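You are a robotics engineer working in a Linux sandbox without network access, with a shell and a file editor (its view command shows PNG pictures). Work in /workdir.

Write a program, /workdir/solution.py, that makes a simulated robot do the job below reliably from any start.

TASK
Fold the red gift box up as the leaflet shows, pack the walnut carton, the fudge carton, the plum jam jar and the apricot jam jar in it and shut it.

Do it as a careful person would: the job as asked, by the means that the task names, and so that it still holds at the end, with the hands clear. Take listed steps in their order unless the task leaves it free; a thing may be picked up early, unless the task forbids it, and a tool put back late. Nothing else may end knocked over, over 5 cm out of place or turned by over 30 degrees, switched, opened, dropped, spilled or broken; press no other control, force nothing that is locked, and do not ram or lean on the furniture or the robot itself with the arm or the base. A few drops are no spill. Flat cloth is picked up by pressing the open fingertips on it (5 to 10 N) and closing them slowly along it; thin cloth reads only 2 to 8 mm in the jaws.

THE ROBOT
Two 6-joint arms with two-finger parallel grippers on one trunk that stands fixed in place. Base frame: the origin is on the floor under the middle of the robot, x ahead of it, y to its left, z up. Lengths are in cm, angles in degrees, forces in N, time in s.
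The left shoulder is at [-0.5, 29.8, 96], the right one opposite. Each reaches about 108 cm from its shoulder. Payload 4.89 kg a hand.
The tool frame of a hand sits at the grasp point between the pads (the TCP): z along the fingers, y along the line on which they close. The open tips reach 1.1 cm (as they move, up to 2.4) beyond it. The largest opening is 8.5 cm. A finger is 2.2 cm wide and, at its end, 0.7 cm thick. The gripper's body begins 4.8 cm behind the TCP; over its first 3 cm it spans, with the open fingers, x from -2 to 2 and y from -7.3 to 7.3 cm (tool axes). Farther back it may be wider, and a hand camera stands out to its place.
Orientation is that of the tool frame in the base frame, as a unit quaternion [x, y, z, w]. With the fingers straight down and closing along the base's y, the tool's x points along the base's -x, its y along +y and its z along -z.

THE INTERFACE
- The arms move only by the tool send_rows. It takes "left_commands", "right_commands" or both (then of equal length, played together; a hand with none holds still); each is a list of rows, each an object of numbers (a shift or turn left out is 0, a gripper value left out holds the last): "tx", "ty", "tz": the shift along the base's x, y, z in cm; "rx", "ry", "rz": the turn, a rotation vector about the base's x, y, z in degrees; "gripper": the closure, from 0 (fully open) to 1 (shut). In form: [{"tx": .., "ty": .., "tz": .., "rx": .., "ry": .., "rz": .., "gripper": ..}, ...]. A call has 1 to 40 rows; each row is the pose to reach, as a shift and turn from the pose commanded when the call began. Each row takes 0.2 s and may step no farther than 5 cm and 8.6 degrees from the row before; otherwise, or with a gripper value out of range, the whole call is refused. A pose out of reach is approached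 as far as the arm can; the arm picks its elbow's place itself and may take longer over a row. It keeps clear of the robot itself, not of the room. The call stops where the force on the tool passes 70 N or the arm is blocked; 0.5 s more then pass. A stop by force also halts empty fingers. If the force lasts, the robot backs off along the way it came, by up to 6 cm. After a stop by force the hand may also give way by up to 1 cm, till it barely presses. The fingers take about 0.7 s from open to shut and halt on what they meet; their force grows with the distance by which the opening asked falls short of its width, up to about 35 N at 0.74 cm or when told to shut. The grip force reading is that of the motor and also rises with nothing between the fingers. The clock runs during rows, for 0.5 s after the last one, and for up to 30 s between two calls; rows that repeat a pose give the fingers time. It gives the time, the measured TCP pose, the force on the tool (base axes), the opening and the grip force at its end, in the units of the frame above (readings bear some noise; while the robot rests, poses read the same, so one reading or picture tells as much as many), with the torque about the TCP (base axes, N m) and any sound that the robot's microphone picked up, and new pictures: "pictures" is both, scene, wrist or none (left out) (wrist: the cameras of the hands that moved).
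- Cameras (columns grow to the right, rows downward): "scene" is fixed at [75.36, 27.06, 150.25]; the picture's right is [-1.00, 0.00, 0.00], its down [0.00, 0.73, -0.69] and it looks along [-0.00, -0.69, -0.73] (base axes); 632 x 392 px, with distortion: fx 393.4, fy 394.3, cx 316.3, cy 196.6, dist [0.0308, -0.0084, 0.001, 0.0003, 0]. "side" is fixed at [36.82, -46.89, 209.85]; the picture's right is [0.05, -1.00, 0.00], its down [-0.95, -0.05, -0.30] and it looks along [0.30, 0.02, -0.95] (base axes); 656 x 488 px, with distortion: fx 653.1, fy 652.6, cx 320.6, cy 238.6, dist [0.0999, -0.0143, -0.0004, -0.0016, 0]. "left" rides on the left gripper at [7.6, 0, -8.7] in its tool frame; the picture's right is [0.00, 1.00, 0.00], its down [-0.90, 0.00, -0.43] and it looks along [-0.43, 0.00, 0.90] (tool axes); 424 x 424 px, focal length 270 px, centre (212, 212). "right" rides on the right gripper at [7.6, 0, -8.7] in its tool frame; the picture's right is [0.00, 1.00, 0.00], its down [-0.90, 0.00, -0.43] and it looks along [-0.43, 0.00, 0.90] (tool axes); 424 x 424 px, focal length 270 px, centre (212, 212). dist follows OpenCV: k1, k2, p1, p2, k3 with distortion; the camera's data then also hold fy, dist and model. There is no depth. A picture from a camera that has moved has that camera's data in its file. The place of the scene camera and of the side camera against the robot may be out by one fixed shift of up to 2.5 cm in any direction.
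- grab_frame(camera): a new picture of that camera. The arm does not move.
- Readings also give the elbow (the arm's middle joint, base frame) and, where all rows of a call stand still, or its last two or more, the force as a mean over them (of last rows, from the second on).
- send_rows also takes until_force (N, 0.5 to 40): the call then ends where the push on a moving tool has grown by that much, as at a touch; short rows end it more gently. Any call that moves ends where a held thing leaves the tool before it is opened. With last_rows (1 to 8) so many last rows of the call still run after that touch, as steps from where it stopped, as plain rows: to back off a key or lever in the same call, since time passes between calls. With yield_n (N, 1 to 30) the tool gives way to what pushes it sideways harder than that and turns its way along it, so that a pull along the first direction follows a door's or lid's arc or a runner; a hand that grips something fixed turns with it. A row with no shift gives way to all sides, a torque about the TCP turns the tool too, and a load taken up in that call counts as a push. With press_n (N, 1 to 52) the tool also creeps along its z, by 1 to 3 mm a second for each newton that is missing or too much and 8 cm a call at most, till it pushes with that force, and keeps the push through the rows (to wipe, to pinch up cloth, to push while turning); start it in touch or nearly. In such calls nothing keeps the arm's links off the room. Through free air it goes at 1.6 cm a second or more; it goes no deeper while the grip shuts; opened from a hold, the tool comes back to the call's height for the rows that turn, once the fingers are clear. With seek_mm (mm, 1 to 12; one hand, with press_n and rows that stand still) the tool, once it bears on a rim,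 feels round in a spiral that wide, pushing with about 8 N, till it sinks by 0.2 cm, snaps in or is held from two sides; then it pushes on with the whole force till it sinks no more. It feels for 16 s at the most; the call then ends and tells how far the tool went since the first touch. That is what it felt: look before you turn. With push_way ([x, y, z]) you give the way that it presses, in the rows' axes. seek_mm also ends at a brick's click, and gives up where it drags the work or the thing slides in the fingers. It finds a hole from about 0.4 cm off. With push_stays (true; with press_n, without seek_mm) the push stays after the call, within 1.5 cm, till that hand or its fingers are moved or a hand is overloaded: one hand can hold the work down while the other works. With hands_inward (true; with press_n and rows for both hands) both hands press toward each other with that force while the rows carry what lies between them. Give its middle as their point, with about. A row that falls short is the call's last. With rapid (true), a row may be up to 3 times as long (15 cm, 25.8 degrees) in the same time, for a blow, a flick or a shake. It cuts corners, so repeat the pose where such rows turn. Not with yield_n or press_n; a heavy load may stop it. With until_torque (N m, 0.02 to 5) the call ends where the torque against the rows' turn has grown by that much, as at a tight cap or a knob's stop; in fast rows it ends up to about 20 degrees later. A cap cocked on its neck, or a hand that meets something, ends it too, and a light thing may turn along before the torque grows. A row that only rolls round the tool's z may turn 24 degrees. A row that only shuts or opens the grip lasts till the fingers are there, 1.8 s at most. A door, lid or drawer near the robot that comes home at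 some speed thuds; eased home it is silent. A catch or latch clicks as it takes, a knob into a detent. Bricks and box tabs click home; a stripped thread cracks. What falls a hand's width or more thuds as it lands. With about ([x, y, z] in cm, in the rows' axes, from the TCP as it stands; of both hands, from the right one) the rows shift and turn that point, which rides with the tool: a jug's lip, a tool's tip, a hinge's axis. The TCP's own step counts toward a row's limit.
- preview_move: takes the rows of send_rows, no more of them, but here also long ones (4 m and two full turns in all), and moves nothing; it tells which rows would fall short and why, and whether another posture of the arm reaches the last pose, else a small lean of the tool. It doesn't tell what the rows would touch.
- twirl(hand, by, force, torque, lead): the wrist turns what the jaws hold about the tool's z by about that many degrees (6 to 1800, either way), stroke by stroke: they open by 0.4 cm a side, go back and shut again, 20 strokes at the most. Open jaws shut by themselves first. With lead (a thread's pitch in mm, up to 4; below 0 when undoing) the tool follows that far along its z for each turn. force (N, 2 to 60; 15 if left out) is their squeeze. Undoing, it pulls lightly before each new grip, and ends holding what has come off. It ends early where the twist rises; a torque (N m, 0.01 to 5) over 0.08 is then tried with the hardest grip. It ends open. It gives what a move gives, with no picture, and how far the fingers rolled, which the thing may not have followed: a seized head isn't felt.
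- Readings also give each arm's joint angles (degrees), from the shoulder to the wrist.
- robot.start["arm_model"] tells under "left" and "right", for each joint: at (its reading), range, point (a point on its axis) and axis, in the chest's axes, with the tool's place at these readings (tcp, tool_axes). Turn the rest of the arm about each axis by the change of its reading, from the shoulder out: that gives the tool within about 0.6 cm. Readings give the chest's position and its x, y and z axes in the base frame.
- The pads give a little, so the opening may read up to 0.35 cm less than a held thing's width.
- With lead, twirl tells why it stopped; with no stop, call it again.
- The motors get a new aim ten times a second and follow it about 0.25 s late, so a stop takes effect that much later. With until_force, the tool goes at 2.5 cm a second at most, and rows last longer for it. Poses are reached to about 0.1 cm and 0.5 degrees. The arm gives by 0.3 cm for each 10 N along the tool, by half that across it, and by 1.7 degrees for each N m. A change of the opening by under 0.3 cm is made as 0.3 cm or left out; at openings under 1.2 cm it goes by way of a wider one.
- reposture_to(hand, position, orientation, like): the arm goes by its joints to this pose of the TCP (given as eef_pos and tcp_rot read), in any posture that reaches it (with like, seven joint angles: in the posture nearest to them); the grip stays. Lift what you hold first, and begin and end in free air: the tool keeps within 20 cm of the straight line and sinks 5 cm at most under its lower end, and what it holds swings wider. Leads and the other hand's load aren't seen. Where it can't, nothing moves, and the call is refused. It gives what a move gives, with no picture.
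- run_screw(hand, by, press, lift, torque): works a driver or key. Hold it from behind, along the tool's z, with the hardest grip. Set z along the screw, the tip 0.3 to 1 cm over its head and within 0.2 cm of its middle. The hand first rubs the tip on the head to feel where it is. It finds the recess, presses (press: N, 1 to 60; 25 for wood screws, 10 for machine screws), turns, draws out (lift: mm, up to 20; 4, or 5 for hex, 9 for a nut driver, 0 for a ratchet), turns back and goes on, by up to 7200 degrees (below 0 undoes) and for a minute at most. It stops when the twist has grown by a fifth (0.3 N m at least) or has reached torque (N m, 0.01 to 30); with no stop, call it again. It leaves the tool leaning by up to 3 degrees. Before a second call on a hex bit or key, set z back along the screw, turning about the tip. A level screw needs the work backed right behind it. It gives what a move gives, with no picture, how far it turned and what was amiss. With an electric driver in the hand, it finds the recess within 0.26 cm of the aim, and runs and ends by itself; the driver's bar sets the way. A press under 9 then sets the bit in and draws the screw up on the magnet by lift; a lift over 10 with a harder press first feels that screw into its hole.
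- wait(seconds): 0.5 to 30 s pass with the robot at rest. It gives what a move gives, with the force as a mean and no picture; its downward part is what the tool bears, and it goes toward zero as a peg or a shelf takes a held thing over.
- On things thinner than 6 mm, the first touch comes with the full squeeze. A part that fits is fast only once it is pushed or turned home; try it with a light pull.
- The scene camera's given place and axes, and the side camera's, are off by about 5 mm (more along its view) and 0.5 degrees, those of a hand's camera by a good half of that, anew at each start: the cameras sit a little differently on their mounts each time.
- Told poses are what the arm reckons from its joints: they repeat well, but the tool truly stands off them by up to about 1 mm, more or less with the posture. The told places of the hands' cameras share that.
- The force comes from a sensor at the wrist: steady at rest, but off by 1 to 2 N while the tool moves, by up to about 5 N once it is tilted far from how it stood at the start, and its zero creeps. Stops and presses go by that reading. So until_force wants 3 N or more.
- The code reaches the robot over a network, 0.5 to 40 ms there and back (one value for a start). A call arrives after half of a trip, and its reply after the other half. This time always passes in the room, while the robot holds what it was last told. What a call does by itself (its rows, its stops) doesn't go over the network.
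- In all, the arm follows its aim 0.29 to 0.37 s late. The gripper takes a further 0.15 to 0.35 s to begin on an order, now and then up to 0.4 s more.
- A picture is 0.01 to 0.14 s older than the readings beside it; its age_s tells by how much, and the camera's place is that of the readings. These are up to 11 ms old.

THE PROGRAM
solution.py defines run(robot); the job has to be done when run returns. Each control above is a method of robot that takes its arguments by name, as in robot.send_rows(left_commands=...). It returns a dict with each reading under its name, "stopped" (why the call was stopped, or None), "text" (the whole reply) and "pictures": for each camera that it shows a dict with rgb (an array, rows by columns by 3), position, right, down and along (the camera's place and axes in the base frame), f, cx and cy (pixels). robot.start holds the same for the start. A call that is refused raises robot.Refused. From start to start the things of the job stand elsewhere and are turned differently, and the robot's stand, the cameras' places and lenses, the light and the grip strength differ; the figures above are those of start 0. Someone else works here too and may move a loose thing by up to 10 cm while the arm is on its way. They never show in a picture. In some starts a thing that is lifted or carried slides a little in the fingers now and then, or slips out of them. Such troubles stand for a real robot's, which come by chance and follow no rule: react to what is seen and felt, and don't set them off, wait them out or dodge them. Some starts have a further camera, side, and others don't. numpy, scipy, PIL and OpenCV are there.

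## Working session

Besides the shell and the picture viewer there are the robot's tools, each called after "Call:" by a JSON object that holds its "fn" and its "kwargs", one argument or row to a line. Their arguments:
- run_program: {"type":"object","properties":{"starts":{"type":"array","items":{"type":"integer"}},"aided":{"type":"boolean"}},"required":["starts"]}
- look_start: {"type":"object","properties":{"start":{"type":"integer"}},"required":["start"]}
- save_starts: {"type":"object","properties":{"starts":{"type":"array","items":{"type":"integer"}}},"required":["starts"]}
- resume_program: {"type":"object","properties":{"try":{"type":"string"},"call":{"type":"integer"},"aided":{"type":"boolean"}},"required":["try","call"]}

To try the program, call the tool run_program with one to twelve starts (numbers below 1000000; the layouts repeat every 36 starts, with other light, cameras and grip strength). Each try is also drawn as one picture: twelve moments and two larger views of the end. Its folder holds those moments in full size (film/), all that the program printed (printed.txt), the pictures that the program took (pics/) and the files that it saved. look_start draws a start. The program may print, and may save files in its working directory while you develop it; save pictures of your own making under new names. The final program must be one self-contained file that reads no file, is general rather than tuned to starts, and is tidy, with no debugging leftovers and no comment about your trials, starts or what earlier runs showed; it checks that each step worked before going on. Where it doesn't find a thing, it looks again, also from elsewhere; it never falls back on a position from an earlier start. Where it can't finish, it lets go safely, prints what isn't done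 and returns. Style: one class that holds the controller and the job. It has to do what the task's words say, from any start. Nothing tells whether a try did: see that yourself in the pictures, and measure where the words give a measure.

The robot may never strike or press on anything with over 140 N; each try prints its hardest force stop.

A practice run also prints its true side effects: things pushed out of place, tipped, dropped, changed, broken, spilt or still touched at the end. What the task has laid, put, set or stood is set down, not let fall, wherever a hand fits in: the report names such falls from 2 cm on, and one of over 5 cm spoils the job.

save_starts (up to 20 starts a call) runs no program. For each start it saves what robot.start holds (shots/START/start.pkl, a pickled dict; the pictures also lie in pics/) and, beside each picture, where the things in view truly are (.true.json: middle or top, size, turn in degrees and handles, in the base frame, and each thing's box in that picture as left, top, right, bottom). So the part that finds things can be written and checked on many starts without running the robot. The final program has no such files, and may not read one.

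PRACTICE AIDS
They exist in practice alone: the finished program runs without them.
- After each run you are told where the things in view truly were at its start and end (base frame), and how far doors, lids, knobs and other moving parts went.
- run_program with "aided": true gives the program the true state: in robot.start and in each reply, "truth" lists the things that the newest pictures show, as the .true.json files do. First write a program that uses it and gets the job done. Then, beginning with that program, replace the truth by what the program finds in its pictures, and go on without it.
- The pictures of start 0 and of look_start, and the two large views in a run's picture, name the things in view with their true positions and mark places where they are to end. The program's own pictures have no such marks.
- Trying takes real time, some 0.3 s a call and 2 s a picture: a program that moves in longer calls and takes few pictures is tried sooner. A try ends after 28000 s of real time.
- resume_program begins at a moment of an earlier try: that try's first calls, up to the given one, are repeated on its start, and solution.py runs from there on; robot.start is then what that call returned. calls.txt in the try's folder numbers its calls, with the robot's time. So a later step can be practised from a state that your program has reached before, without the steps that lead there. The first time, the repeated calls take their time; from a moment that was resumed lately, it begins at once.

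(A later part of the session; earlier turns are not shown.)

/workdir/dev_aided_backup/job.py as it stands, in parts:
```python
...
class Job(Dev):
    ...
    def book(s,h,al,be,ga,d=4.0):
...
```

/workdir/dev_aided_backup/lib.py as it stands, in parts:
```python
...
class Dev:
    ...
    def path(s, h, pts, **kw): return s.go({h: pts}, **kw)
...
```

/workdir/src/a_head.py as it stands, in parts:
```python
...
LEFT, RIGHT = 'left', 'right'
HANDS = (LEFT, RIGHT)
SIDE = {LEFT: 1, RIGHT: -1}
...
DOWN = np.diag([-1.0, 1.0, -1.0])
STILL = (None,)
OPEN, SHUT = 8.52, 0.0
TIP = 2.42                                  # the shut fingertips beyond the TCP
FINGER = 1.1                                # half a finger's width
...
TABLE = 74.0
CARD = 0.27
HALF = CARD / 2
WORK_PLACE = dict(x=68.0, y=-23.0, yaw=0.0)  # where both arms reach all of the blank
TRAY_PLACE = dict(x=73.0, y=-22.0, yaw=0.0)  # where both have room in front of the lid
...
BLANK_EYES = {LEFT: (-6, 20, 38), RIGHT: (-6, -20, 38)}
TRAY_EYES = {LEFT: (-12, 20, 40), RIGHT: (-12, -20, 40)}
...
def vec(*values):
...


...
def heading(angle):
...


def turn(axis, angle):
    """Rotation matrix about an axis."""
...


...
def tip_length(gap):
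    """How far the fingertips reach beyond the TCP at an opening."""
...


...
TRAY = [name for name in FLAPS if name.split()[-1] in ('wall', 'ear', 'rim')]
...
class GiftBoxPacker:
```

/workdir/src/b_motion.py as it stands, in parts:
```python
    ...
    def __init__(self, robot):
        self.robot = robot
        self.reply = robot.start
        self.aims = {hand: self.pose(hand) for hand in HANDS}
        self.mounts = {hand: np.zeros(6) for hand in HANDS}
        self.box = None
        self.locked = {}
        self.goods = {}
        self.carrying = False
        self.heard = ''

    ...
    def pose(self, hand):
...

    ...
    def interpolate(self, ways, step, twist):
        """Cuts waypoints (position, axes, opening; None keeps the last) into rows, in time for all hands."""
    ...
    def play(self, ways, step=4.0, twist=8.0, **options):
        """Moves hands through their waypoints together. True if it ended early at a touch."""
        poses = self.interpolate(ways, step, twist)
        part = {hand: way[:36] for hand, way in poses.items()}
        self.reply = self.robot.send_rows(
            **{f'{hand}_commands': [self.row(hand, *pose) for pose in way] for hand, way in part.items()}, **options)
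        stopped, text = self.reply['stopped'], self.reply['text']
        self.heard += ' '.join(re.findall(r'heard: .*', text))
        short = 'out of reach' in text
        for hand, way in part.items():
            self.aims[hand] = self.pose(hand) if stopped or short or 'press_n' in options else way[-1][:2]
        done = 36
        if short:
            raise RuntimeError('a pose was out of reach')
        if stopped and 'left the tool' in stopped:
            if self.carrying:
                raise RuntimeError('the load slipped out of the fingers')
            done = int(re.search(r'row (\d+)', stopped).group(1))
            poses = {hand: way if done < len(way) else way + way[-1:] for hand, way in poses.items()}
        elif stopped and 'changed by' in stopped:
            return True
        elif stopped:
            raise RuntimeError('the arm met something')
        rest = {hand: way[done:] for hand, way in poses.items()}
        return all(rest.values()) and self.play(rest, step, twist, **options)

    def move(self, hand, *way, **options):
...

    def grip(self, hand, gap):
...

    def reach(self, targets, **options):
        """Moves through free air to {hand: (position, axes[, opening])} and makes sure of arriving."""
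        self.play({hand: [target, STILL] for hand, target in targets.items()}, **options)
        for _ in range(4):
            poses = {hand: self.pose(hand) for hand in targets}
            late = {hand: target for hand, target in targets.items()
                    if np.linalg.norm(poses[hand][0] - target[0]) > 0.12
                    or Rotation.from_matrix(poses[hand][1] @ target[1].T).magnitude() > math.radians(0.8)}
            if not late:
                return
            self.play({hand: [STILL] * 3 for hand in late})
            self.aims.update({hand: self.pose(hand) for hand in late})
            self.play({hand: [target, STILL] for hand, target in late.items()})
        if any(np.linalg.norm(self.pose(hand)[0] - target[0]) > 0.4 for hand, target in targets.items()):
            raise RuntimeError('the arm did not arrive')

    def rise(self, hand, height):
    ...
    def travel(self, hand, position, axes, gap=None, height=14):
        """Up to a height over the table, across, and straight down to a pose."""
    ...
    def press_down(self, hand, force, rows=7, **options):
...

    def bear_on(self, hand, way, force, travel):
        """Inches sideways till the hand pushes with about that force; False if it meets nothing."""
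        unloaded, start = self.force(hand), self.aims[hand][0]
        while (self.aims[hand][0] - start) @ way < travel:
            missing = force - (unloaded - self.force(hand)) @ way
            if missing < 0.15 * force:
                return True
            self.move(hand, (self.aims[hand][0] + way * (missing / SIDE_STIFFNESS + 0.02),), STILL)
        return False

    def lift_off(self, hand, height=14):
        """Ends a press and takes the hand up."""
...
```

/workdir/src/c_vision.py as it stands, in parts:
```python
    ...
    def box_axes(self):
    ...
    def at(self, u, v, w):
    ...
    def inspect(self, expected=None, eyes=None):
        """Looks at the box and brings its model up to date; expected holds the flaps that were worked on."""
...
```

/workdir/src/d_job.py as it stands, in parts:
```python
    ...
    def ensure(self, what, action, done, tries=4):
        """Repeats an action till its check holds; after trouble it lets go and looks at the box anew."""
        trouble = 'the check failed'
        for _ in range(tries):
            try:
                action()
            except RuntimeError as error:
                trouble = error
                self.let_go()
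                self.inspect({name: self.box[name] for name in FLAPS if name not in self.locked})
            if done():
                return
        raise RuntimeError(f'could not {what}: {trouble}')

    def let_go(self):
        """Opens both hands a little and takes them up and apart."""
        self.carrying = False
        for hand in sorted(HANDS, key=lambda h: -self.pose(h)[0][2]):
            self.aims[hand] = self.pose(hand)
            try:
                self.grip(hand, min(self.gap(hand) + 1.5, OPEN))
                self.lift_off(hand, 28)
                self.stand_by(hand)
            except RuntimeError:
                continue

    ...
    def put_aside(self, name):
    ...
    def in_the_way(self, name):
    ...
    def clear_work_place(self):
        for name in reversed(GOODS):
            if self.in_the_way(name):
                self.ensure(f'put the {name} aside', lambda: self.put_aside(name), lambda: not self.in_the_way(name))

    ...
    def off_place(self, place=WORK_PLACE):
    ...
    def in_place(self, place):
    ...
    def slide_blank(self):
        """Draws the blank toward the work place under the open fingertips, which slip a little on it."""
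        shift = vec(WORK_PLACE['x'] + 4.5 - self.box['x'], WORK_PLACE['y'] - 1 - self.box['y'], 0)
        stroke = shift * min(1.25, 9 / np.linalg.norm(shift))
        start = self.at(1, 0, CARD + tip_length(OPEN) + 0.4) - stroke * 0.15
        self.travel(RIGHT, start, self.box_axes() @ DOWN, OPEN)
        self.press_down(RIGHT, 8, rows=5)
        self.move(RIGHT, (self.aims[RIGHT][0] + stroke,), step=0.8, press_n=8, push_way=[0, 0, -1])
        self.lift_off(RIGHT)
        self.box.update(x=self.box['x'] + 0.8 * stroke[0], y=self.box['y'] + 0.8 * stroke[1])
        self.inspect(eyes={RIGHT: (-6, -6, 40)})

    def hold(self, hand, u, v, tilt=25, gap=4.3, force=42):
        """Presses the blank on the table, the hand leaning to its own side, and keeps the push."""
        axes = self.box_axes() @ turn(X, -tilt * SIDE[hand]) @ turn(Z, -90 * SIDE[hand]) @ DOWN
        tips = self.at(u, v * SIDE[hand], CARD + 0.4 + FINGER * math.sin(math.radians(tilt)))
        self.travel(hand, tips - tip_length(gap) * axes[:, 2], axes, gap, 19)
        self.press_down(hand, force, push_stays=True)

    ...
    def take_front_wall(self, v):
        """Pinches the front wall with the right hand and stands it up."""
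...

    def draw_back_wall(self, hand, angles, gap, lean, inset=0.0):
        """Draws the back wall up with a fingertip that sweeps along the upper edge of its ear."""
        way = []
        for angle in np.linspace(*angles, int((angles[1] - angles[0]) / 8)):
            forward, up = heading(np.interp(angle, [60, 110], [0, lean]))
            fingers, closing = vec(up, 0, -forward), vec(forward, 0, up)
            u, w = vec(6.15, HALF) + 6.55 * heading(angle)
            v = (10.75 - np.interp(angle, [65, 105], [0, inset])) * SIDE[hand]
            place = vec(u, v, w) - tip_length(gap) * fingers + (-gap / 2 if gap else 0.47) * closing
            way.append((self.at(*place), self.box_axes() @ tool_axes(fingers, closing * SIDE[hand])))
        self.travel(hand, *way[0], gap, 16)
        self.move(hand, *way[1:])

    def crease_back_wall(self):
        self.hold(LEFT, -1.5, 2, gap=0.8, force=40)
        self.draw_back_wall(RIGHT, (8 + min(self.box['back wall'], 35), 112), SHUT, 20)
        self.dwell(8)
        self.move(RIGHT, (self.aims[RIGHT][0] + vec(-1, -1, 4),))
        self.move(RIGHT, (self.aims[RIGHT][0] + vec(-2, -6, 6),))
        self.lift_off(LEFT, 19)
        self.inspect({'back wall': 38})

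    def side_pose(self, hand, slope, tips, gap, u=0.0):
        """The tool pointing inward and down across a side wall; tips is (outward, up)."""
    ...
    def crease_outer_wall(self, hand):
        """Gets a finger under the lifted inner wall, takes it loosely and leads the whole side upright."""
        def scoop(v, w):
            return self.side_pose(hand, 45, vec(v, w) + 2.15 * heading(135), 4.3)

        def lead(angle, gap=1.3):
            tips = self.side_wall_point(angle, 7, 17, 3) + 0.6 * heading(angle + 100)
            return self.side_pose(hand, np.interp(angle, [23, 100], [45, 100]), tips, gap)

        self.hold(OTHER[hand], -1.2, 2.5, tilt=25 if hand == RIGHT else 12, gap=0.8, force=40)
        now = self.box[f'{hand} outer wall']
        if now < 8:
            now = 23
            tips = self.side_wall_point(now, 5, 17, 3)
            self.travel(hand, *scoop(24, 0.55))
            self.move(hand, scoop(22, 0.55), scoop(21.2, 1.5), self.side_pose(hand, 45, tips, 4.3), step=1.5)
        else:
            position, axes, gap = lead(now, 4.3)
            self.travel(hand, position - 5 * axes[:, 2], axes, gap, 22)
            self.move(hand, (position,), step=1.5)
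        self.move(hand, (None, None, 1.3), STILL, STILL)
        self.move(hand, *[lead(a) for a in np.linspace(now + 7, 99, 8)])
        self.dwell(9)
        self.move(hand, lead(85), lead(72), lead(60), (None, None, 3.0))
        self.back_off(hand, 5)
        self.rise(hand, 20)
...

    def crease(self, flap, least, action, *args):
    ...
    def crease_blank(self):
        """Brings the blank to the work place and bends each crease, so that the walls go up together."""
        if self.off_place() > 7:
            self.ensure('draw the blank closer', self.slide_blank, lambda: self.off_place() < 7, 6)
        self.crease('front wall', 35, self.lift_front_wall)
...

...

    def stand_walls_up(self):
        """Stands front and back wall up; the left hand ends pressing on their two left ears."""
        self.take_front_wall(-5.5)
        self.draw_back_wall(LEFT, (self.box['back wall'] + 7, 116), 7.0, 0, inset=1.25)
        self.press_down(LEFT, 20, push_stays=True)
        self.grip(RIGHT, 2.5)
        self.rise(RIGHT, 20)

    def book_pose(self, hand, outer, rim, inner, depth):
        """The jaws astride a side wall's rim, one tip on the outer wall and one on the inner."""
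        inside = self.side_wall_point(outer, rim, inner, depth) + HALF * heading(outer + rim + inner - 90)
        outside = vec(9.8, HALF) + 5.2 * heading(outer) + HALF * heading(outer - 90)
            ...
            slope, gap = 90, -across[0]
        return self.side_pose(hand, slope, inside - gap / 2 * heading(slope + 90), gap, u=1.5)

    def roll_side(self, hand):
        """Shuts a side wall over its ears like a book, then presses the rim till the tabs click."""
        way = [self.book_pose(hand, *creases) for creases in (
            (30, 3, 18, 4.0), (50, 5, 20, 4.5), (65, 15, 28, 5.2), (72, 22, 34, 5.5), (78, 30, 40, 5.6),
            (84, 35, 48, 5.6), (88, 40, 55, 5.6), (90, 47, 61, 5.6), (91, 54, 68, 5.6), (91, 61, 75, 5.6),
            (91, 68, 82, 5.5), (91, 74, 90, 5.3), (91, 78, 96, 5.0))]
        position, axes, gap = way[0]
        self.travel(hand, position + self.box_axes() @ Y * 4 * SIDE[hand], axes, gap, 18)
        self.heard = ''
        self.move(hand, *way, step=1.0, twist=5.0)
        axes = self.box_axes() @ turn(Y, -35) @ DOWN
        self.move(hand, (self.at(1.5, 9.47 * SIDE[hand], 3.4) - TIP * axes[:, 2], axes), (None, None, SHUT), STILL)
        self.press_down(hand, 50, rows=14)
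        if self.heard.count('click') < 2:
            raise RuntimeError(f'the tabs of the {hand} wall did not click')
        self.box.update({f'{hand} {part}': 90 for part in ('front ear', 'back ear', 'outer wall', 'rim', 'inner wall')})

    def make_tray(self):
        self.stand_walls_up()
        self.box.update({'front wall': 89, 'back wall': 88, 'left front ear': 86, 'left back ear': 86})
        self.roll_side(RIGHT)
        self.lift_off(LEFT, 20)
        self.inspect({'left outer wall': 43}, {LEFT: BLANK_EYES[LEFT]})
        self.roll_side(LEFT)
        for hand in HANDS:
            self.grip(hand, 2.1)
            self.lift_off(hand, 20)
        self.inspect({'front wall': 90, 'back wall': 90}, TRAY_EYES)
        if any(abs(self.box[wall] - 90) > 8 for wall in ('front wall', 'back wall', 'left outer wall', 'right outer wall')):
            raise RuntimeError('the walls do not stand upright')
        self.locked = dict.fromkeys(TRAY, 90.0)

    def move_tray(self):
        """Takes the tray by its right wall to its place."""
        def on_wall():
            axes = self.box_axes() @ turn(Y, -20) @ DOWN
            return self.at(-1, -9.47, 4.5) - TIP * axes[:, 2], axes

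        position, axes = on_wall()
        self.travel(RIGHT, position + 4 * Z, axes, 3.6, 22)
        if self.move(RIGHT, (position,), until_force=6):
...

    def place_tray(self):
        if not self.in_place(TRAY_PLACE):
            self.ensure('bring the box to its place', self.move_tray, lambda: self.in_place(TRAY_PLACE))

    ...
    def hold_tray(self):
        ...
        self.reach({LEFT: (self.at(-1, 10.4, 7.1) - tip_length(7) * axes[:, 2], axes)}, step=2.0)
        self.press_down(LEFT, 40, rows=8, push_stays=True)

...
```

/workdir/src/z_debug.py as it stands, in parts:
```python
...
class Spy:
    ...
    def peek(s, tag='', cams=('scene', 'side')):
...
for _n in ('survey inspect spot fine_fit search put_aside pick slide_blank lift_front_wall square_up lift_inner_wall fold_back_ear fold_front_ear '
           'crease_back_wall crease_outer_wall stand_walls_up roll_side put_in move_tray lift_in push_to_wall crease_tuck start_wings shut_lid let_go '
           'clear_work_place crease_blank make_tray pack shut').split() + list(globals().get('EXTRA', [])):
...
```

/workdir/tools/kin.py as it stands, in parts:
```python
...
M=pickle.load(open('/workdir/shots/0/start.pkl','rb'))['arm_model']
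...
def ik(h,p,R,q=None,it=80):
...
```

```bash
cd /workdir && cut -c1-200 runs/052_start44/log.txt | sed 's/(\[68[^)]*)//'
```

```text
#330 0s PEEK before  lbe=65 lfe=67 liw=4 low=53 lr=1 rbe=61 rfe=62 riw=16 rw=-1 rr=1
#331 589s   .  r[14] [ 55.64 -28.47  92.  ] F[-0.2  1.1 -0.8] g4.24 
#332 591s   .  r[5] [ 55.65 -28.46  82.23] F[-0.3  0.8 -0.6] g4.24 
#333 592s   .  r[2] [ 58.18 -28.57  79.12] F[-0.2  1.  -0.6] g4.24 
#334 594s   .  r[1] [ 58.16 -28.57  79.12] F[-0.3  1.2 -0.4] g0.28 
#335 594s   .  r[1] [ 58.66 -28.59  79.51] F[ 0.3  1.  -0.6] g0.28 
#337 594s PEEK fw58  bw=40 fw=57 lfe=67 liw=4 low=53 rbe=61 rfe=62 riw=16 row=48 rr=1
#338 595s   .  r[1] [ 59.24 -28.59  79.87] F[0.2 0.9 0.1] g0.28 
#340 595s PEEK fw64  bw=40 fw=63 lfe=67 liw=4 low=51 rbe=61 rfe=64 riw=16 row=46 rr=1
#341 596s   .  r[1] [ 59.85 -28.64  80.04] F[0.9 0.7 0.3] g0.28 
#343 596s PEEK fw70  bw=40 fw=69 lfe=69 liw=4 low=47 rbe=61 rfe=67 riw=16 row=44 rr=1
#344 597s   .  r[1] [ 60.45 -28.63  80.32] F[0.5 0.3 0.8] g0.28 
#346 597s PEEK fw76  bw=41 fw=74 lfe=72 liw=4 low=46 rbe=61 rfe=70 riw=16 row=42 rr=1
#347 598s   .  r[1] [ 61.14 -28.7   80.46] F[-0.3  0.4  1.5] g0.28 
#349 598s PEEK fw82  bw=41 fw=80 lfe=77 liw=3 low=44 rbe=61 rfe=75 riw=16 row=40 rr=1
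#350 599s   .  r[1] [ 61.73 -28.68  80.46] F[-0.1  0.3  1.8] g0.28 
#352 599s PEEK fw88  bw=41 fw=86 lbe=65 lfe=83 low=44 rbe=61 rfe=82 riw=16 row=40 rr=1
#353 602s   .  l[12] [ 75.67 -12.99  89.97] F[-1.  -0.3  0.3] g7.04 
#354 603s   .  l[3] [ 75.67 -12.99  89.99] F[-1.1 -0.3  0.2] g7.04 
#355 604s   .  l[2] [ 75.85 -13.01  90.01] F[-0.4 -0.3  0.1] g7.04 
#356 606s   .  l[5] [ 75.8  -12.95  80.65] F[-0.8  0.5  0.2] g7.0 
#357 606s   .  l[1] [ 74.91 -12.9   81.26] F[ 0.2 -0.3  0.1] g7.0 
#359 606s PEEK draw  fw=87 lbe=65 lfe=83 liw=3 lw=1 low=44 lr=1 rfe=82 row=40 rr=1
#360 607s   .  l[1] [ 73.99 -12.92  81.83] F[0.6 0.1 0.8] g7.04 
#362 607s PEEK draw  fw=87 lbe=65 lfe=83 liw=3 lw=1 low=44 lr=1 rfe=82 row=40 rr=1
#363 608s   .  l[1] [ 72.85 -13.21  82.22] F[1.1 0.2 1.1] g7.04 
#365 608s PEEK draw  fw=87 lbe=72 lfe=83 liw=3 lw=1 low=44 lr=1 rfe=82 row=40 rr=1
#366 609s   .  l[1] [ 71.81 -13.46  82.42] F[1.  0.8 2.3] g7.08 
#368 609s PEEK draw  fw=87 lbe=78 lfe=83 liw=3 lw=1 low=44 lr=1 rfe=82 row=40 rr=1
#369 610s   .  l[1] [ 70.78 -13.69  82.45] F[1.3 0.3 4.3] g7.08 
#371 610s PEEK draw  fw=87 lbe=84 lfe=83 liw=3 lw=1 low=44 lr=1 rfe=82 row=39 rr=1
#372 610s   .  l[1] [ 69.62 -13.92  82.27] F[1.6 0.2 5.5] g7.08 
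#374 610s PEEK draw  fw=87 lbe=90 lfe=83 liw=3 lw=1 low=44 lr=1 rbe=74 rfe=82 row=37
#375 612s   .  l[1] [ 68.56 -13.94  82.11] F[0.  1.8 9.9] g7.12 
#377 612s PEEK draw  fw=88 lbe=88 lfe=84 liw=3 lw=-0 low=43 lr=1 rbe=79 rfe=82 row=35
#378 614s   . {'press_n': 20, 'push_stays': True} l[7] [ 68.58 -13.95  81.99] F[-2.8  2.3 19.9] g7.2 
#379 616s   .  r[1] [ 61.72 -28.7   80.52] F[-0.1 -0.2  0.2] g2.48 (lF[-2.  1. 19.]) 
#380 617s   .  r[4] [ 61.77 -28.63  94.08] F[ 0.4  0.  -0.2] g2.48 (lF[-2.  1. 18.]) 
#382 617s PEEK held  bw=87 fw=89 lbe=88 lfe=84 liw=3 lw=-0 low=39 lr=1 lid=-1 t=0
#383 618s   .  r[4] [ 67.08 -37.69  94.05] F[ 0.2 -0.3  0.6] g5.0 (lF[-2.  0. 19.]) 
#384 620s   .  r[5] [ 67.09 -37.66  84.17] F[0.3 0.1 0.6] g5.0 (lF[-2.  0. 19.]) 
#385 622s   .  r[9] [ 67.23 -34.    80.81] F[ 0.9 -2.3  1.2] g5.0 (lF[-3. -0. 19.]) 
#387 622s PEEK tucked  lbe=89 lfe=85 lw=-0 low=35 lr=1 rbe=92 rfe=93 riw=16 row=39 rr=1
#388 625s   .  r[4] [ 67.25 -34.01  94.07] F[ 0.1 -0.3  0.2] g5.0 (lF[-3. -0. 20.]) 
#390 625s PEEK released  bw=88 fw=91 lbe=90 lfe=87 liw=3 lw=-1 low=36 lr=1 lid=-5 rw=-1
```

```bash
cd /workdir
cat > dev/x1.py <<'EOF'
r.peek('before',cams=('scene','side','right'))
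hand=RIGHT; self=g
cs=((30, 3, 18, 4.0), (50, 5, 20, 4.5), (65, 15, 28, 5.2), (72, 22, 34, 5.5), (78, 30, 40, 5.6),
            (84, 35, 48, 5.6), (88, 40, 55, 5.6), (90, 47, 61, 5.6), (91, 54, 68, 5.6), (91, 61, 75, 5.6),
            (91, 68, 82, 5.5), (91, 74, 90, 5.3), (91, 78, 96, 5.0))
way=[g.book_pose(hand,*c) for c in cs]
position, axes, gap = way[0]
g.travel(hand, position + g.box_axes() @ Y * 4 * SIDE[hand], axes, gap, 18)
g.move(hand,*way,step=1.0,twist=5.0)
C=('scene','side','right','left')
r.peek('rolled',cams=C)
axes = self.box_axes() @ turn(Y, -35) @ DOWN
self.move(hand, (self.at(1.5, 9.47 * SIDE[hand], 3.4) - TIP * axes[:, 2], axes), (None, None, SHUT), STILL)
r.peek('shut',cams=C)
self.press_down(hand, 50, rows=14)
r.peek('pressed',cams=C)
EOF
python3 tools/build.py resume 050_start27 318 "$(cat dev/x1.py)"; ls runs/050_start27/pics | grep -c side; ls runs/050_start5/pics | grep -c side; ls shots/*/pics/*side.png | sed 's/.*shots.//;s/.pics.*//' | tr '\n' ' '
```

```text
unused: set()
2
2
0 1 10 11 12 13 14 15 16 17 18 19 2 20 21 22 23 24 25 26 27 28 29 3 30 31 32 33 34 35 4 5 6 7 8 9 
```

Call:
{"fn": "resume_program", "kwargs": {
  "try": "050_start27",
  "call": 318,
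  "aided": true
}}

```text
start 27: the program ran to its end; ended at 612 s after 20 calls; force stops 0; side effects: gift right side is still touched; gift right roll is still touched; gift right inner is still touched; gift left front ear is still touched; picture: runs/053_start27/film.png
truly, at the start (base frame, cm): red gift box middle [73.6, -31.2, 74.1], turned -70.0 degrees; walnut carton middle [91.4, -7.9, 75.1], turned -100.0 degrees; red gift box inside top [74.0, -31.1, 74.3], turned -70.0 degrees; fudge carton middle [88.5, -59.0, 75.1], turned -111.0 degrees; plum jam jar middle [76.5, -1.2, 76.0], turned -120.0 degrees; apricot jam jar middle [76.9, -65.4, 76.0], turned -119.0 degrees; stoneware weight middle [70.5, 41.0, 75.4], turned 0.0 degrees; red gift box right front ear middle [69.1, -45.9, 74.1], turned to -0.0 degrees (shut 90.0, open 0.0); airlock body middle [81.5, 41.0, 77.7], turned 0.0 degrees; red gift box front wall middle [64.8, -34.4, 74.1], turned to 0.0 degrees (shut 90.0, open 0.0); airlock holder middle [81.5, 41.0, 75.0], turned 0.0 degrees; red gift box right wall top middle [79.4, -47.0, 74.1], turned to 0.0 degrees (shut 90.0, open 0.0); red gift box right inner wall middle [80.6, -50.3, 74.1], turned to 0.0 degrees (shut 90.0, open 0.0); red gift box right outer wall middle [78.1, -43.6, 74.1], turned to 0.0 degrees (shut 90.0, open 0.0); sauerkraut jar middle [77.5, 27.0, 80.2], turned -90.0 degrees; red gift box left front ear middle [60.7, -22.8, 74.1], turned to -0.0 degrees (shut 90.0, open 0.0)
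truly, at the end (base frame, cm): red gift box middle [69.6, -23.2, 74.2], turned -89.0 degrees; walnut carton middle [64.9, -69.0, 75.1], turned -90.0 degrees; red gift box inside top [70.0, -23.2, 74.3], turned -89.0 degrees; fudge carton middle [88.5, -59.0, 75.1], turned -111.0 degrees; plum jam jar middle [74.2, -78.0, 76.0], turned -148.0 degrees; apricot jam jar middle [65.3, -78.0, 76.0], turned -119.0 degrees; red gift box right inner wall middle [69.7, -32.4, 77.8], turned to 113.6 degrees (shut 90.0, open 0.0); red gift box right outer wall middle [69.7, -33.1, 77.5], turned to 90.1 degrees (shut 90.0, open 0.0); red gift box right front ear middle [66.4, -32.8, 77.3], turned to 89.7 degrees (shut 90.0, open 0.0); red gift box left front ear middle [66.2, -13.6, 77.3], turned to 86.8 degrees (shut 90.0, open 0.0); red gift box right wall top middle [69.7, -32.7, 80.9], turned to 66.3 degrees (shut 90.0, open 0.0); red gift box right back ear middle [73.6, -32.7, 77.6], turned to 89.7 degrees (shut 90.0, open 0.0); red gift box left outer wall middle [69.5, -10.7, 76.0], turned to 34.7 degrees (shut 90.0, open 0.0); red gift box left back ear middle [73.4, -13.0, 77.6], turned to 75.0 degrees (shut 90.0, open 0.0); red gift box left wall top middle [69.5, -7.7, 78.1], turned to 1.1 degrees (shut 90.0, open 0.0); red gift box left inner wall middle [69.4, -5.4, 80.9], turned to 15.5 degrees (shut 90.0, open 0.0)
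truly, parts that move: red gift box right front ear turns from 90 (shut) to 0 (open) degrees: -0 at the start, -0 to 102.9 on the way, 89.7 at the end; red gift box front wall turns from 90 (shut) to 0 (open) degrees: 0 at the start, 0 to 104.4 on the way, 90.9 at the end; red gift box right wall top turns from 90 (shut) to 0 (open) degrees: 0 at the start, -0.1 to 66.3 on the way, 66.3 at the end; red gift box right inner wall turns from 90 (shut) to 0 (open) degrees: 0 at the start, -0.1 to 129.1 on the way, 113.6 at the end; red gift box right outer wall turns from 90 (shut) to 0 (open) degrees: 0 at the start, 0 to 96.8 on the way, 90.1 at the end; red gift box left front ear turns from 90 (shut) to 0 (open) degrees: -0 at the start, -0 to 105.4 on the way, 86.8 at the end; red gift box left wall top turns from 90 (shut) to 0 (open) degrees: 0 at the start, -0.3 to 8.8 on the way, 1.1 at the end; red gift box left inner wall turns from 90 (shut) to 0 (open) degrees: 0 at the start, -0.1 to 38.4 on the way, 15.5 at the end
```

```bash
cd /workdir && cut -c1-220 runs/053_start27/log.txt
```

```text
#320 0s PEEK before ([68.4, -23.4, 74.1], -1.0, 0) bw=86 fw=90 lbe=83 lfe=86 liw=16 lw=0 low=42 lr=1 lid=0 t=-0
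#321 588s   .  r[15] [ 70.12 -49.12  92.06] F[ 1.1 -2.3 -0.9] g5.29 (lF[-4.  1. 20.]) 
#322 589s   .  r[3] [ 70.12 -49.11  92.06] F[ 0.8 -2.6 -0.7] g5.29 (lF[-4.  0. 20.]) 
#323 590s   .  r[2] [ 70.01 -49.01  91.94] F[ 0.8 -2.9 -0.1] g5.29 (lF[-5.  0. 19.]) 
#324 592s   .  r[6] [ 70.   -49.    79.29] F[-0.2 -2.1 -1.2] g5.29 (lF[-4.  0. 19.]) 
#325 601s   .  r[36] [ 70.07 -31.31  78.72] F[-0.6  0.4  2.8] g3.47 (lF[-7.  0. 19.]) 
#326 602s   .  r[2] [ 70.02 -32.45  78.34] F[-1.4 -1.5  0. ] g1.15 (lF[-4.  0. 17.]) 
#329 602s PEEK rolled ([69.8, -23.0, 74.1], 4.0, 0) lbe=87 lfe=88 liw=16 low=42 lr=1 rbe=90 rfe=90 riw=124 row=90 rr=54
#330 605s   .  r[7] [ 69.73 -32.48  78.54] F[ 0.4  1.3 -0.2] g1.48 STOP stopped in row 2 (right hand): the held thing left the tool; the commanded pose is now the
#330 605s LEFT-TOOL
#331 609s   .  r[6] [ 68.69 -32.79  79.43] F[-0.6 -1.   0.6] g1.01 
#334 609s PEEK shut ([69.7, -23.5, 75.2], 0.0, 3) lbe=75 lfe=87 liw=16 low=36 lr=1 rbe=90 rfe=90 riw=121 row=90 rr=58
#335 612s   . {'press_n': 50} r[14] [ 68.66 -32.75  77.73] F[ 2.1  0.8 41.5] g0.92 
#338 612s PEEK pressed ([69.6, -23.2, 74.1], 1.0, 0) lbe=75 lfe=87 liw=16 low=35 lr=1 rbe=90 rfe=90 riw=114 row=90 rr=66
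```

```bash
cd /workdir && cat tools/kin.py | head -60; grep -n "front_wall" -A12 runs/050_start19/log.txt | sed -n 1,14p | cut -c1-330
```

```text
import numpy as np, pickle
from scipy.spatial.transform import Rotation as Rot
M=pickle.load(open('/workdir/shots/0/start.pkl','rb'))['arm_model']
IDX=[0,1,3,4,5,6]
def fk(h,q,pts=False):
    m=M[h]; R=np.eye(3); t=np.array([0,0,95.98]); P=[];A=[]
    for k,i in enumerate(IDX):
        a=np.array(m['axis'][i]);a/=np.linalg.norm(a);p=np.array(m['point'][i])
        P.append(R@p+t);A.append(R@a)
        r=Rot.from_rotvec(a*np.radians(q[k]-m['at'][i])).as_matrix()
        t=t+R@(p-r@p);R=R@r
    tcp=R@np.array(m['tcp'])+t; T=R@np.array(m['tool_axes']).T
    return (tcp,T,np.array(P),np.array(A)) if pts else (tcp,T)
def home(h): return np.array([M[h]['at'][i] for i in IDX])
def ik(h,p,R,q=None,it=80):
    q=home(h) if q is None else np.array(q,float)
    lo,hi=np.array([M[h]['range'][i] for i in IDX]).T
    for _ in range(it):
        t,T,P,A=fk(h,q,True)
        e=np.r_[p-t,20*Rot.from_matrix(R@T.T).as_rotvec()]
        if np.linalg.norm(e)<0.02: break
        J=np.vstack([np.cross(A,t-P).T,20*A.T])
        dq=np.degrees(J.T@np.linalg.solve(J@J.T+1.0*np.eye(6),e))
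        dq*=min(1,12/np.abs(dq).max())
        q=np.clip(q+dq,lo,hi)
    return q,np.linalg.norm(e)
if __name__=='__main__':
    import sys; sys.path.insert(0,'/workdir/dev'); from lib import *
    for h in ('left','right'):
      for nm,R in [('down',DOWN),('t30',None),('t45',None),('t60',None)]:
        out=[]
        for x in (62,68,75,82,90,100):
            lim=None
            ys=np.arange(10,-70,-2) if h=='left' else np.arange(-50,40,2)
            q=None
            for y in ys:
                b=V(6,42 if h=='left' else -42); d=V(x,y)-b; az=np.degrees(np.arctan2(d[1],d[0]))
                RR=DOWN if nm=='down' else rz(az)@ry(-float(nm[1:]))@DOWN
                q,e=ik(h,V(x,y,76),RR,q)
                if e>0.1 or q[2]<15: break
                lim=y
            out.append((x,None if lim is None else int(lim)))
        print(h,nm,out)
70:#63 104s > lift_front_wall
71-#64 108s   .  l[16] [ 77.28 -20.65  93.62] F[ 0.2  1.5 -0.2] g4.28  TEXT left hand out of reach, approached as far as the arm can: row 15 (row 15: joint 3 at its end (1 is at the shoulder); short by 3.3 cm and 7.0 degrees)
72:#64 108s !! lift_front_wall a pose was out of reach
73-#64 108s > let_go
74-#65 109s   .  r[1] [ 72.59 -29.17 104.19] F[-0.2  0.1 -0.2] g8.52 
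75-#66 110s   .  r[2] [ 72.59 -29.2  105.68] F[-0.2  0.5 -0.3] g8.52 
76-#67 112s   .  r[9] [ 57.99 -55.02 104.04] F[-0.3 -0.1 -0.5] g8.52 
77-#68 113s   .  l[1] [ 77.26 -20.64  93.62] F[ 0.   1.2 -0.4] g5.8 
78-#69 114s   .  l[2] [ 77.17 -20.53  95.  ] F[0.5 0.9 0.2] g5.8 
79-#70 115s   .  l[2] [ 77.17 -20.53  95.01] F[0.5 1.  0.1] g5.8  TEXT left hand out of reach, approached as far as the arm can: row 1 (row 1: joint 3 at its end (1 is at the shoulder); short by 3.6 cm and 0.0 degrees)
80-#71 116s   .  l[1] [ 76.97 -20.52  96.02] F[-0.3  1.5 -0.2] g5.8 
81-#72 120s   .  l[13] [ 72.37 -10.98 103.37] F[ 0.3  0.9 -0.5] g8.47 r[13] [ 72.6  -42.18 102.93] F[-1.1 -0.7 -0.4] g8.52 
82-#74 120s SEE 0.92 [ 72.51 -26.14 -19.92] ([72.6, -26.1], -20.0)
83:#74 120s > lift_front_wall
```

```bash
cd /workdir && cat > tools/t8.py <<'EOF'
import sys; sys.path.insert(0,'/workdir/tools'); sys.path.insert(0,'/workdir')
from kin import *
src=open('/workdir/src/a_head.py').read(); exec(src)
def ok(x,y,yaw,u,v,tilt,lean_yaw,height):
    B=turn(Z,yaw); axes=turn(Z,lean_yaw)@turn(X,-tilt)@turn(Z,-90)@DOWN
    tips=vec(x,y,TABLE)+B@vec(u,v,CARD+0.4+FINGER*math.sin(math.radians(tilt))); p=tips-tip_length(4.3)*axes[:,2]
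    q=None; m=180
    for h in (height,0):
        t=p.copy(); t[2]=max(t[2],TABLE+h); q,e=ik('left',t,axes,q); m=min(m,q[2] if e<0.1 else -e)
    return m
for name,f in (('box30',lambda w:(5,3.5,30,w,19)),('max30',lambda w:(5,3.5,30,max(w,0),19)),('max30 h12',lambda w:(5,3.5,30,max(w,0),12)),('u3 v5',lambda w:(3,5,30,max(w,0),14))):
    print(name)
    for x,y in ((70,-22),(71,-24),(72.5,-24),(72.5,-26),(74,-24),(74,-27),(72,-29)):
        print('  ',x,y,[round(ok(x,y,w,*f(w)),1) for w in (-20,-10,0,10,20)])
print(M['left']['range'])
EOF
python3 tools/t8.py; grep -h -A3 "slide_blank" runs/050_*/log.txt | head -0; for r in runs/050_*; do grep -E "SEE|slide_blank" $r/log.txt | head -5 | cut -c1-90; echo; done
```

```text
#14 20s SEE 0.86 [ 72.54 -30.61 -17.94] ([72.6, -30.6], -18.0)
#53 89s > slide_blank
#63 104s SEE 0.89 [ 72.5  -26.15 -19.97] ([72.6, -26.1], -20.0)
#74 120s SEE 0.92 [ 72.51 -26.14 -19.92] ([72.6, -26.1], -20.0)
#84 133s SEE 0.92 [ 72.53 -26.17 -19.95] ([72.6, -26.1], -20.0)

#14 23s SEE 0.90 [ 73.51 -31.15  19.94] ([73.6, -31.2], 20.0)
#54 94s > slide_blank
#65 111s SEE 0.95 [ 73.22 -25.83  17.72] ([73.4, -25.9], 18.0)
#89 150s SEE 0.95 [ 73.72 -25.79  17.57] ([73.8, -25.8], 18.0) fw=55/53
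#107 187s SEE 0.95 [ 67.94 -23.05   0.08] ([68.1, -23.0], 0.0) fw=62/60

#14 20s SEE 0.92 [ 73.95 -27.17   3.6 ] ([73.9, -27.1], 4.0)
#39 67s > slide_blank
#49 81s SEE 0.95 [ 72.73 -24.8    2.32] ([72.7, -24.8], 2.0)
#71 116s SEE 0.95 [ 73.05 -24.77   2.08] ([73.0, -24.7], 2.0) fw=55/53
#87 148s SEE 0.95 [ 67.98 -23.04  -0.26] ([68.0, -23.0], 0.0) fw=62/60

#14 21s SEE 0.92 [ 78.54 -32.84   6.08] ([78.5, -32.7], 6.0)
#52 88s > slide_blank
#62 104s SEE 0.95 [ 75.   -28.19   2.87] ([75.0, -28.1], 3.0)
#62 104s > slide_blank
#71 117s SEE 0.95 [ 72.83 -24.97   0.59] ([72.9, -24.9], 1.0)
Traceback (most recent call last):
  File "/workdir/tools/t8.py", line 3, in <module>
    src=open('/workdir/src/a_head.py').read(); exec(src)
                                               ~~~~^^^^^
  File "<string>", line 127
    class GiftBoxPacker:
                        ^
IndentationError: expected an indented block after class definition on line 127
```

```bash
cd /workdir && sed -i "s/read(); exec(src)/read(); exec(src.split('class GiftBoxPacker')[0])/" tools/t8.py && python3 tools/t8.py
```

```text
box30
   70 -22 [np.float64(19.1), np.float64(37.2), np.float64(48.5), np.float64(57.1), np.float64(63.7)]
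   71 -24 [np.float64(-7.1), np.float64(27.5), np.float64(41.4), np.float64(51.0), np.float64(58.2)]
   72.5 -24 [np.float64(-14.3), np.float64(18.8), np.float64(36.2), np.float64(46.9), np.float64(54.7)]
   72.5 -26 [np.float64(-19.5), np.float64(-0.6), np.float64(30.6), np.float64(42.5), np.float64(50.8)]
   74 -24 [np.float64(-20.1), np.float64(-1.9), np.float64(30.3), np.float64(42.4), np.float64(50.9)]
   74 -27 [np.float64(-26.7), np.float64(-13.6), np.float64(18.9), np.float64(35.0), np.float64(44.6)]
   72 -29 [np.float64(-24.9), np.float64(-11.2), np.float64(22.0), np.float64(36.6), np.float64(45.7)]
max30
   70 -22 [np.float64(41.9), np.float64(45.1), np.float64(48.5), np.float64(57.1), np.float64(63.7)]
   71 -24 [np.float64(33.3), np.float64(37.4), np.float64(41.4), np.float64(51.0), np.float64(58.2)]
   72.5 -24 [np.float64(26.7), np.float64(31.6), np.float64(36.2), np.float64(46.9), np.float64(54.7)]
   72.5 -26 [np.float64(18.4), np.float64(24.9), np.float64(30.6), np.float64(42.5), np.float64(50.8)]
   74 -24 [np.float64(18.0), np.float64(24.5), np.float64(30.3), np.float64(42.4), np.float64(50.9)]
   74 -27 [np.float64(-7.4), np.float64(6.8), np.float64(18.9), np.float64(35.0), np.float64(44.6)]
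   72 -29 [np.float64(-4.4), np.float64(13.3), np.float64(22.0), np.float64(36.6), np.float64(45.7)]
max30 h12
   70 -22 [np.float64(46.0), np.float64(49.1), np.float64(52.3), np.float64(60.3), np.float64(66.6)]
   71 -24 [np.float64(38.2), np.float64(41.9), np.float64(45.6), np.float64(54.4), np.float64(61.2)]
   72.5 -24 [np.float64(32.6), np.float64(36.8), np.float64(40.9), np.float64(50.5), np.float64(57.7)]
   72.5 -26 [np.float64(25.9), np.float64(31.1), np.float64(35.9), np.float64(46.4), np.float64(54.0)]
   74 -24 [np.float64(25.7), np.float64(30.9), np.float64(35.6), np.float64(46.3), np.float64(54.1)]
   74 -27 [np.float64(9.5), np.float64(19.4), np.float64(26.3), np.float64(39.4), np.float64(48.1)]
   72 -29 [np.float64(14.5), np.float64(22.3), np.float64(28.8), np.float64(40.8), np.float64(49.1)]
u3 v5
   70 -22 [np.float64(53.0), np.float64(56.1), np.float64(59.0), np.float64(66.2), np.float64(71.8)]
   71 -24 [np.float64(46.4), np.float64(49.8), np.float64(53.1), np.float64(60.9), np.float64(66.8)]
   72.5 -24 [np.float64(41.8), np.float64(45.6), np.float64(49.1), np.float64(57.4), np.float64(63.7)]
   72.5 -26 [np.float64(36.9), np.float64(41.2), np.float64(45.1), np.float64(53.8), np.float64(60.3)]
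   74 -24 [np.float64(36.6), np.float64(40.9), np.float64(44.8), np.float64(53.8), np.float64(60.4)]
   74 -27 [np.float64(27.8), np.float64(33.2), np.float64(37.9), np.float64(47.9), np.float64(55.0)]
   72 -29 [np.float64(30.1), np.float64(35.1), np.float64(39.6), np.float64(49.0), np.float64(55.8)]
[[-170.0, 170.0], [-95.0, 112.0], [0.0, 0.0], [2.0, 164.0], [-66.0, 273.0], [-170.0, 170.0], [-175.0, 175.0]]
```

```bash
cd /workdir && python3 - <<'EOF'
import re
def sub(path, old, new, cnt=1):
    s=open(path).read(); assert s.count(old)>=1, (path, old[:60]); assert cnt is None or s.count(old)==cnt, (old[:60], s.count(old)); open(path,'w').write(s.replace(old,new))
B='src/b_motion.py'; D='src/d_job.py'
sub(B,"""        self.carrying = False
        self.heard""","""        self.pressing = {}
        self.carrying = False
        self.heard""")
sub(B,"""        poses = self.interpolate(ways, step, twist)
""","""        poses = self.interpolate(ways, step, twist)
        self.pressing = {hand: force for hand, force in self.pressing.items() if hand not in ways}
""")
sub(B,"""            poses = {hand: way if done < len(way) else way + way[-1:] for hand, way in poses.items()}
""","""            poses = {hand: way if done < len(way) else way + way[-1:] for hand, way in poses.items()}
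            for hand, force in list(self.pressing.items()):
                self.hold_down(hand, force)
""")
sub(B,"""            if not late:
                return
""","""            if not late:
                return
            if any(np.linalg.norm(self.force(hand)) > 12 for hand in late):
                raise RuntimeError('the arm met something')
""")
sub(B,"""    def bear_on(self""","""    def hold_down(self, hand, force):
        \"\"\"Presses down and keeps the push while the other hand works.\"\"\"
        self.press_down(hand, force, push_stays=True)
        self.pressing[hand] = force

    def bear_on(self""")
sub(D,"self.press_down(hand, force, push_stays=True)","self.hold_down(hand, force)")
sub(D,"self.press_down(LEFT, 40, rows=8, push_stays=True)","self.hold_down(LEFT, 40)")
sub(D,"""        trouble = 'the check failed'
        for _ in range(tries):
            try:""","""        trouble = 'the check failed'
        for _ in range(tries):
            if done():
                return
            try:""")
sub(D,"""            if done():
                return
        raise RuntimeError(f'could not {what}: {trouble}')""","""        if not done():
            raise RuntimeError(f'could not {what}: {trouble}')""")
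sub(D,"Repeats an action till its check holds; after trouble","Does an action till its check holds; after trouble")
sub(D,"key=lambda h: -self.pose(h)[0][2]):","key=lambda h: (h in self.pressing, -self.pose(h)[0][2])):")
sub(D,"""            if self.in_the_way(name):
                self.ensure(f'put the {name} aside', lambda: self.put_aside(name), lambda: not self.in_the_way(name))""",
"""            self.ensure(f'put the {name} aside', lambda: self.put_aside(name), lambda: not self.in_the_way(name))""")
sub(D,"""        shift = vec(WORK_PLACE['x'] + 4.5 - self.box['x'], WORK_PLACE['y'] - 1 - self.box['y'], 0)
        stroke = shift * min(1.25, 9 / np.linalg.norm(shift))""","""        shift = vec(WORK_PLACE['x'] + 3.5 - self.box['x'], WORK_PLACE['y'] - self.box['y'], 0)
        stroke = shift * min(1.4, 10 / np.linalg.norm(shift))""")
sub(D,"x=self.box['x'] + 0.8 * stroke[0], y=self.box['y'] + 0.8 * stroke[1]","x=self.box['x'] + 0.65 * stroke[0], y=self.box['y'] + 0.65 * stroke[1]")
sub(D,"""        axes = self.box_axes() @ turn(X, -tilt * SIDE[hand]) @ turn(Z, -90 * SIDE[hand]) @ DOWN
""","""        side = SIDE[hand]
        axes = turn(Z, side * max(side * self.box['yaw'], 0)) @ turn(X, -tilt * side) @ turn(Z, -90 * side) @ DOWN
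""")
sub(D,"tips = self.at(u, v * SIDE[hand], CARD + 0.4","tips = self.at(u, v * side, CARD + 0.4")
sub(D,"""        if self.off_place() > 7:
            self.ensure('draw the blank closer', self.slide_blank, lambda: self.off_place() < 7, 6)""",
"""        self.ensure('draw the blank closer', self.slide_blank, lambda: self.off_place() < 5.8, 6)""")
sub(D,"""        if not self.in_place(TRAY_PLACE):
            self.ensure('bring""","""        self.ensure('bring""")
# back wall
sub(D,"def draw_back_wall(self, hand, angles, gap, lean, inset=0.0):","def draw_back_wall(self, hand, angles, gap, radius, lean=0.0, inset=0.0, run_up=0.0):")
sub(D,"u, w = vec(6.15, HALF) + 6.55 * heading(angle)","u, w = vec(6.15, HALF) + radius * heading(angle)")
sub(D,"""        self.travel(hand, *way[0], gap, 16)
        self.move(hand, *way[1:])""","""        self.travel(hand, way[0][0] + run_up * self.box_axes() @ X, way[0][1], gap, 16)
        self.move(hand, *way, step=0.6)""")
sub(D,"(8 + min(self.box['back wall'], 35), 112), SHUT, 20)","(10 + min(self.box['back wall'], 35), 112), SHUT, 6.35, lean=20, run_up=1.0)")
sub(D,"np.linspace(now + 7, 99, 8)","np.linspace(now + 7, 103, 8)")
s=open(D).read()
a=s.index("    def stand_walls_up"); b=s.index("    def book_pose")
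s=s[:a]+'''    def stand_walls_up(self):
        """Stands front and back wall up; the left hand ends pressing on their two left ears."""
        self.take_front_wall(-5.5)
        self.draw_back_wall(LEFT, (self.box['back wall'] + 7, 116), 7.0, 6.55, inset=1.25)
        self.hold_down(LEFT, 30)
        self.grip(RIGHT, 2.5)
        self.rise(RIGHT, 20)
        self.box.update({'front wall': 89, 'back wall': 88})
        self.box.update({f'{hand} {ear} ear': 84 for hand in HANDS for ear in ('front', 'back')})

'''+s[b:]
a=s.index("    def roll_side"); b=s.index("    def move_tray")
s=s[:a]+'''    def roll_side(self, hand):
        """Lifts a side wall from below and shuts it over its ears like a book."""
        self.inspect({f'{hand} outer wall': 40}, {hand: BLANK_EYES[hand]})
        if self.box[f'{hand} outer wall'] < 25:
            raise RuntimeError(f'the ears have pushed the {hand} wall down')
        way = [self.side_pose(hand, 35, tips, SHUT, u=0.8) for tips in ((23, 3.8), (20.3, 3.8), (17.7, 7.6))]
        way += [self.book_pose(hand, *creases) for creases in (
            (50, 5, 20, 4.5), (65, 15, 28, 5.2), (72, 22, 34, 5.5), (78, 30, 40, 5.6), (84, 35, 48, 5.6),
            (88, 40, 55, 5.6), (90, 47, 61, 5.6), (91, 54, 68, 5.6), (91, 61, 75, 5.6), (91, 68, 82, 5.5),
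            (91, 74, 90, 5.3), (91, 78, 96, 5.0))]
        self.travel(hand, *way[0], 18)
        self.move(hand, *way[1:], step=1.0, twist=5.0)

    def lock_side(self, hand):
        """With the wall loose between the fingers, presses its rim with the palm and squeezes till the tabs click."""
        axes = self.box_axes() @ turn(Y, -35) @ DOWN
        self.move(hand, (self.at(2, 9.47 * SIDE[hand], 2.5) - TIP * axes[:, 2], axes))
        for force in (25, 45, 15, 35):
            self.press_down(hand, force)
            self.grip(hand, SHUT)
            if self.heard.count('click') >= 2:
                self.box.update({name: 90 for name in TRAY if name.startswith(hand)})
                return
            self.grip(hand, 1.5)
        raise RuntimeError(f'the tabs of the {hand} wall did not click')

    def make_tray(self):
        self.stand_walls_up()
        self.heard = ''
        self.roll_side(RIGHT)
        self.lock_side(RIGHT)
        self.lift_off(LEFT, 20)
        self.heard = ''
        self.roll_side(LEFT)
        self.lock_side(LEFT)
        for hand in HANDS:
            self.grip(hand, 2.1)
            self.lift_off(hand, 20)
        self.inspect({'front wall': 90, 'back wall': 90}, TRAY_EYES)
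        if any(abs(self.box[wall] - 90) > 8 for wall in ('front wall', 'back wall', 'left outer wall', 'right outer wall')):
            raise RuntimeError('the walls do not stand upright')
        self.locked = dict.fromkeys(TRAY, 90.0)

'''+s[b:]
s=s.replace("heading(slope + 90), gap, u=1.5)","heading(slope + 90), gap, u=0.8)")
open(D,'w').write(s)
sub('src/z_debug.py',"roll_side put_in","roll_side lock_side put_in")
EOF
grep -n "> " runs/050_start44/log.txt | tail -12 | cut -c1-60
cat > dev/x1.py <<'EOF'
g.pressing={}
_d=GiftBoxPacker.dwell
def dw(s,t):
    _d(s,t); r.peek('dwell',cams=('scene',))
GiftBoxPacker.dwell=dw
g.crease('back wall', 28, g.crease_back_wall)
for hand in (RIGHT, LEFT):
    g.crease(f'{hand} outer wall', 46, g.crease_outer_wall, hand)
g.make_tray()
EOF
python3 tools/build.py resume 050_start44 220 "$(cat dev/x1.py)"
```

```text
164:#153 258s > lift_inner_wall right
188:#176 293s > fold_back_ear right
213:#200 336s > fold_front_ear right
234:#220 373s > crease_back_wall
260:#246 420s > crease_back_wall
278:#264 458s > crease_back_wall
302:#288 502s > crease_outer_wall right
323:#309 544s > crease_outer_wall left
344:#329 586s > make_tray
345:#329 586s > stand_walls_up
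357:#340 609s > roll_side right
365:#346 630s > let_go
unused: set()
```

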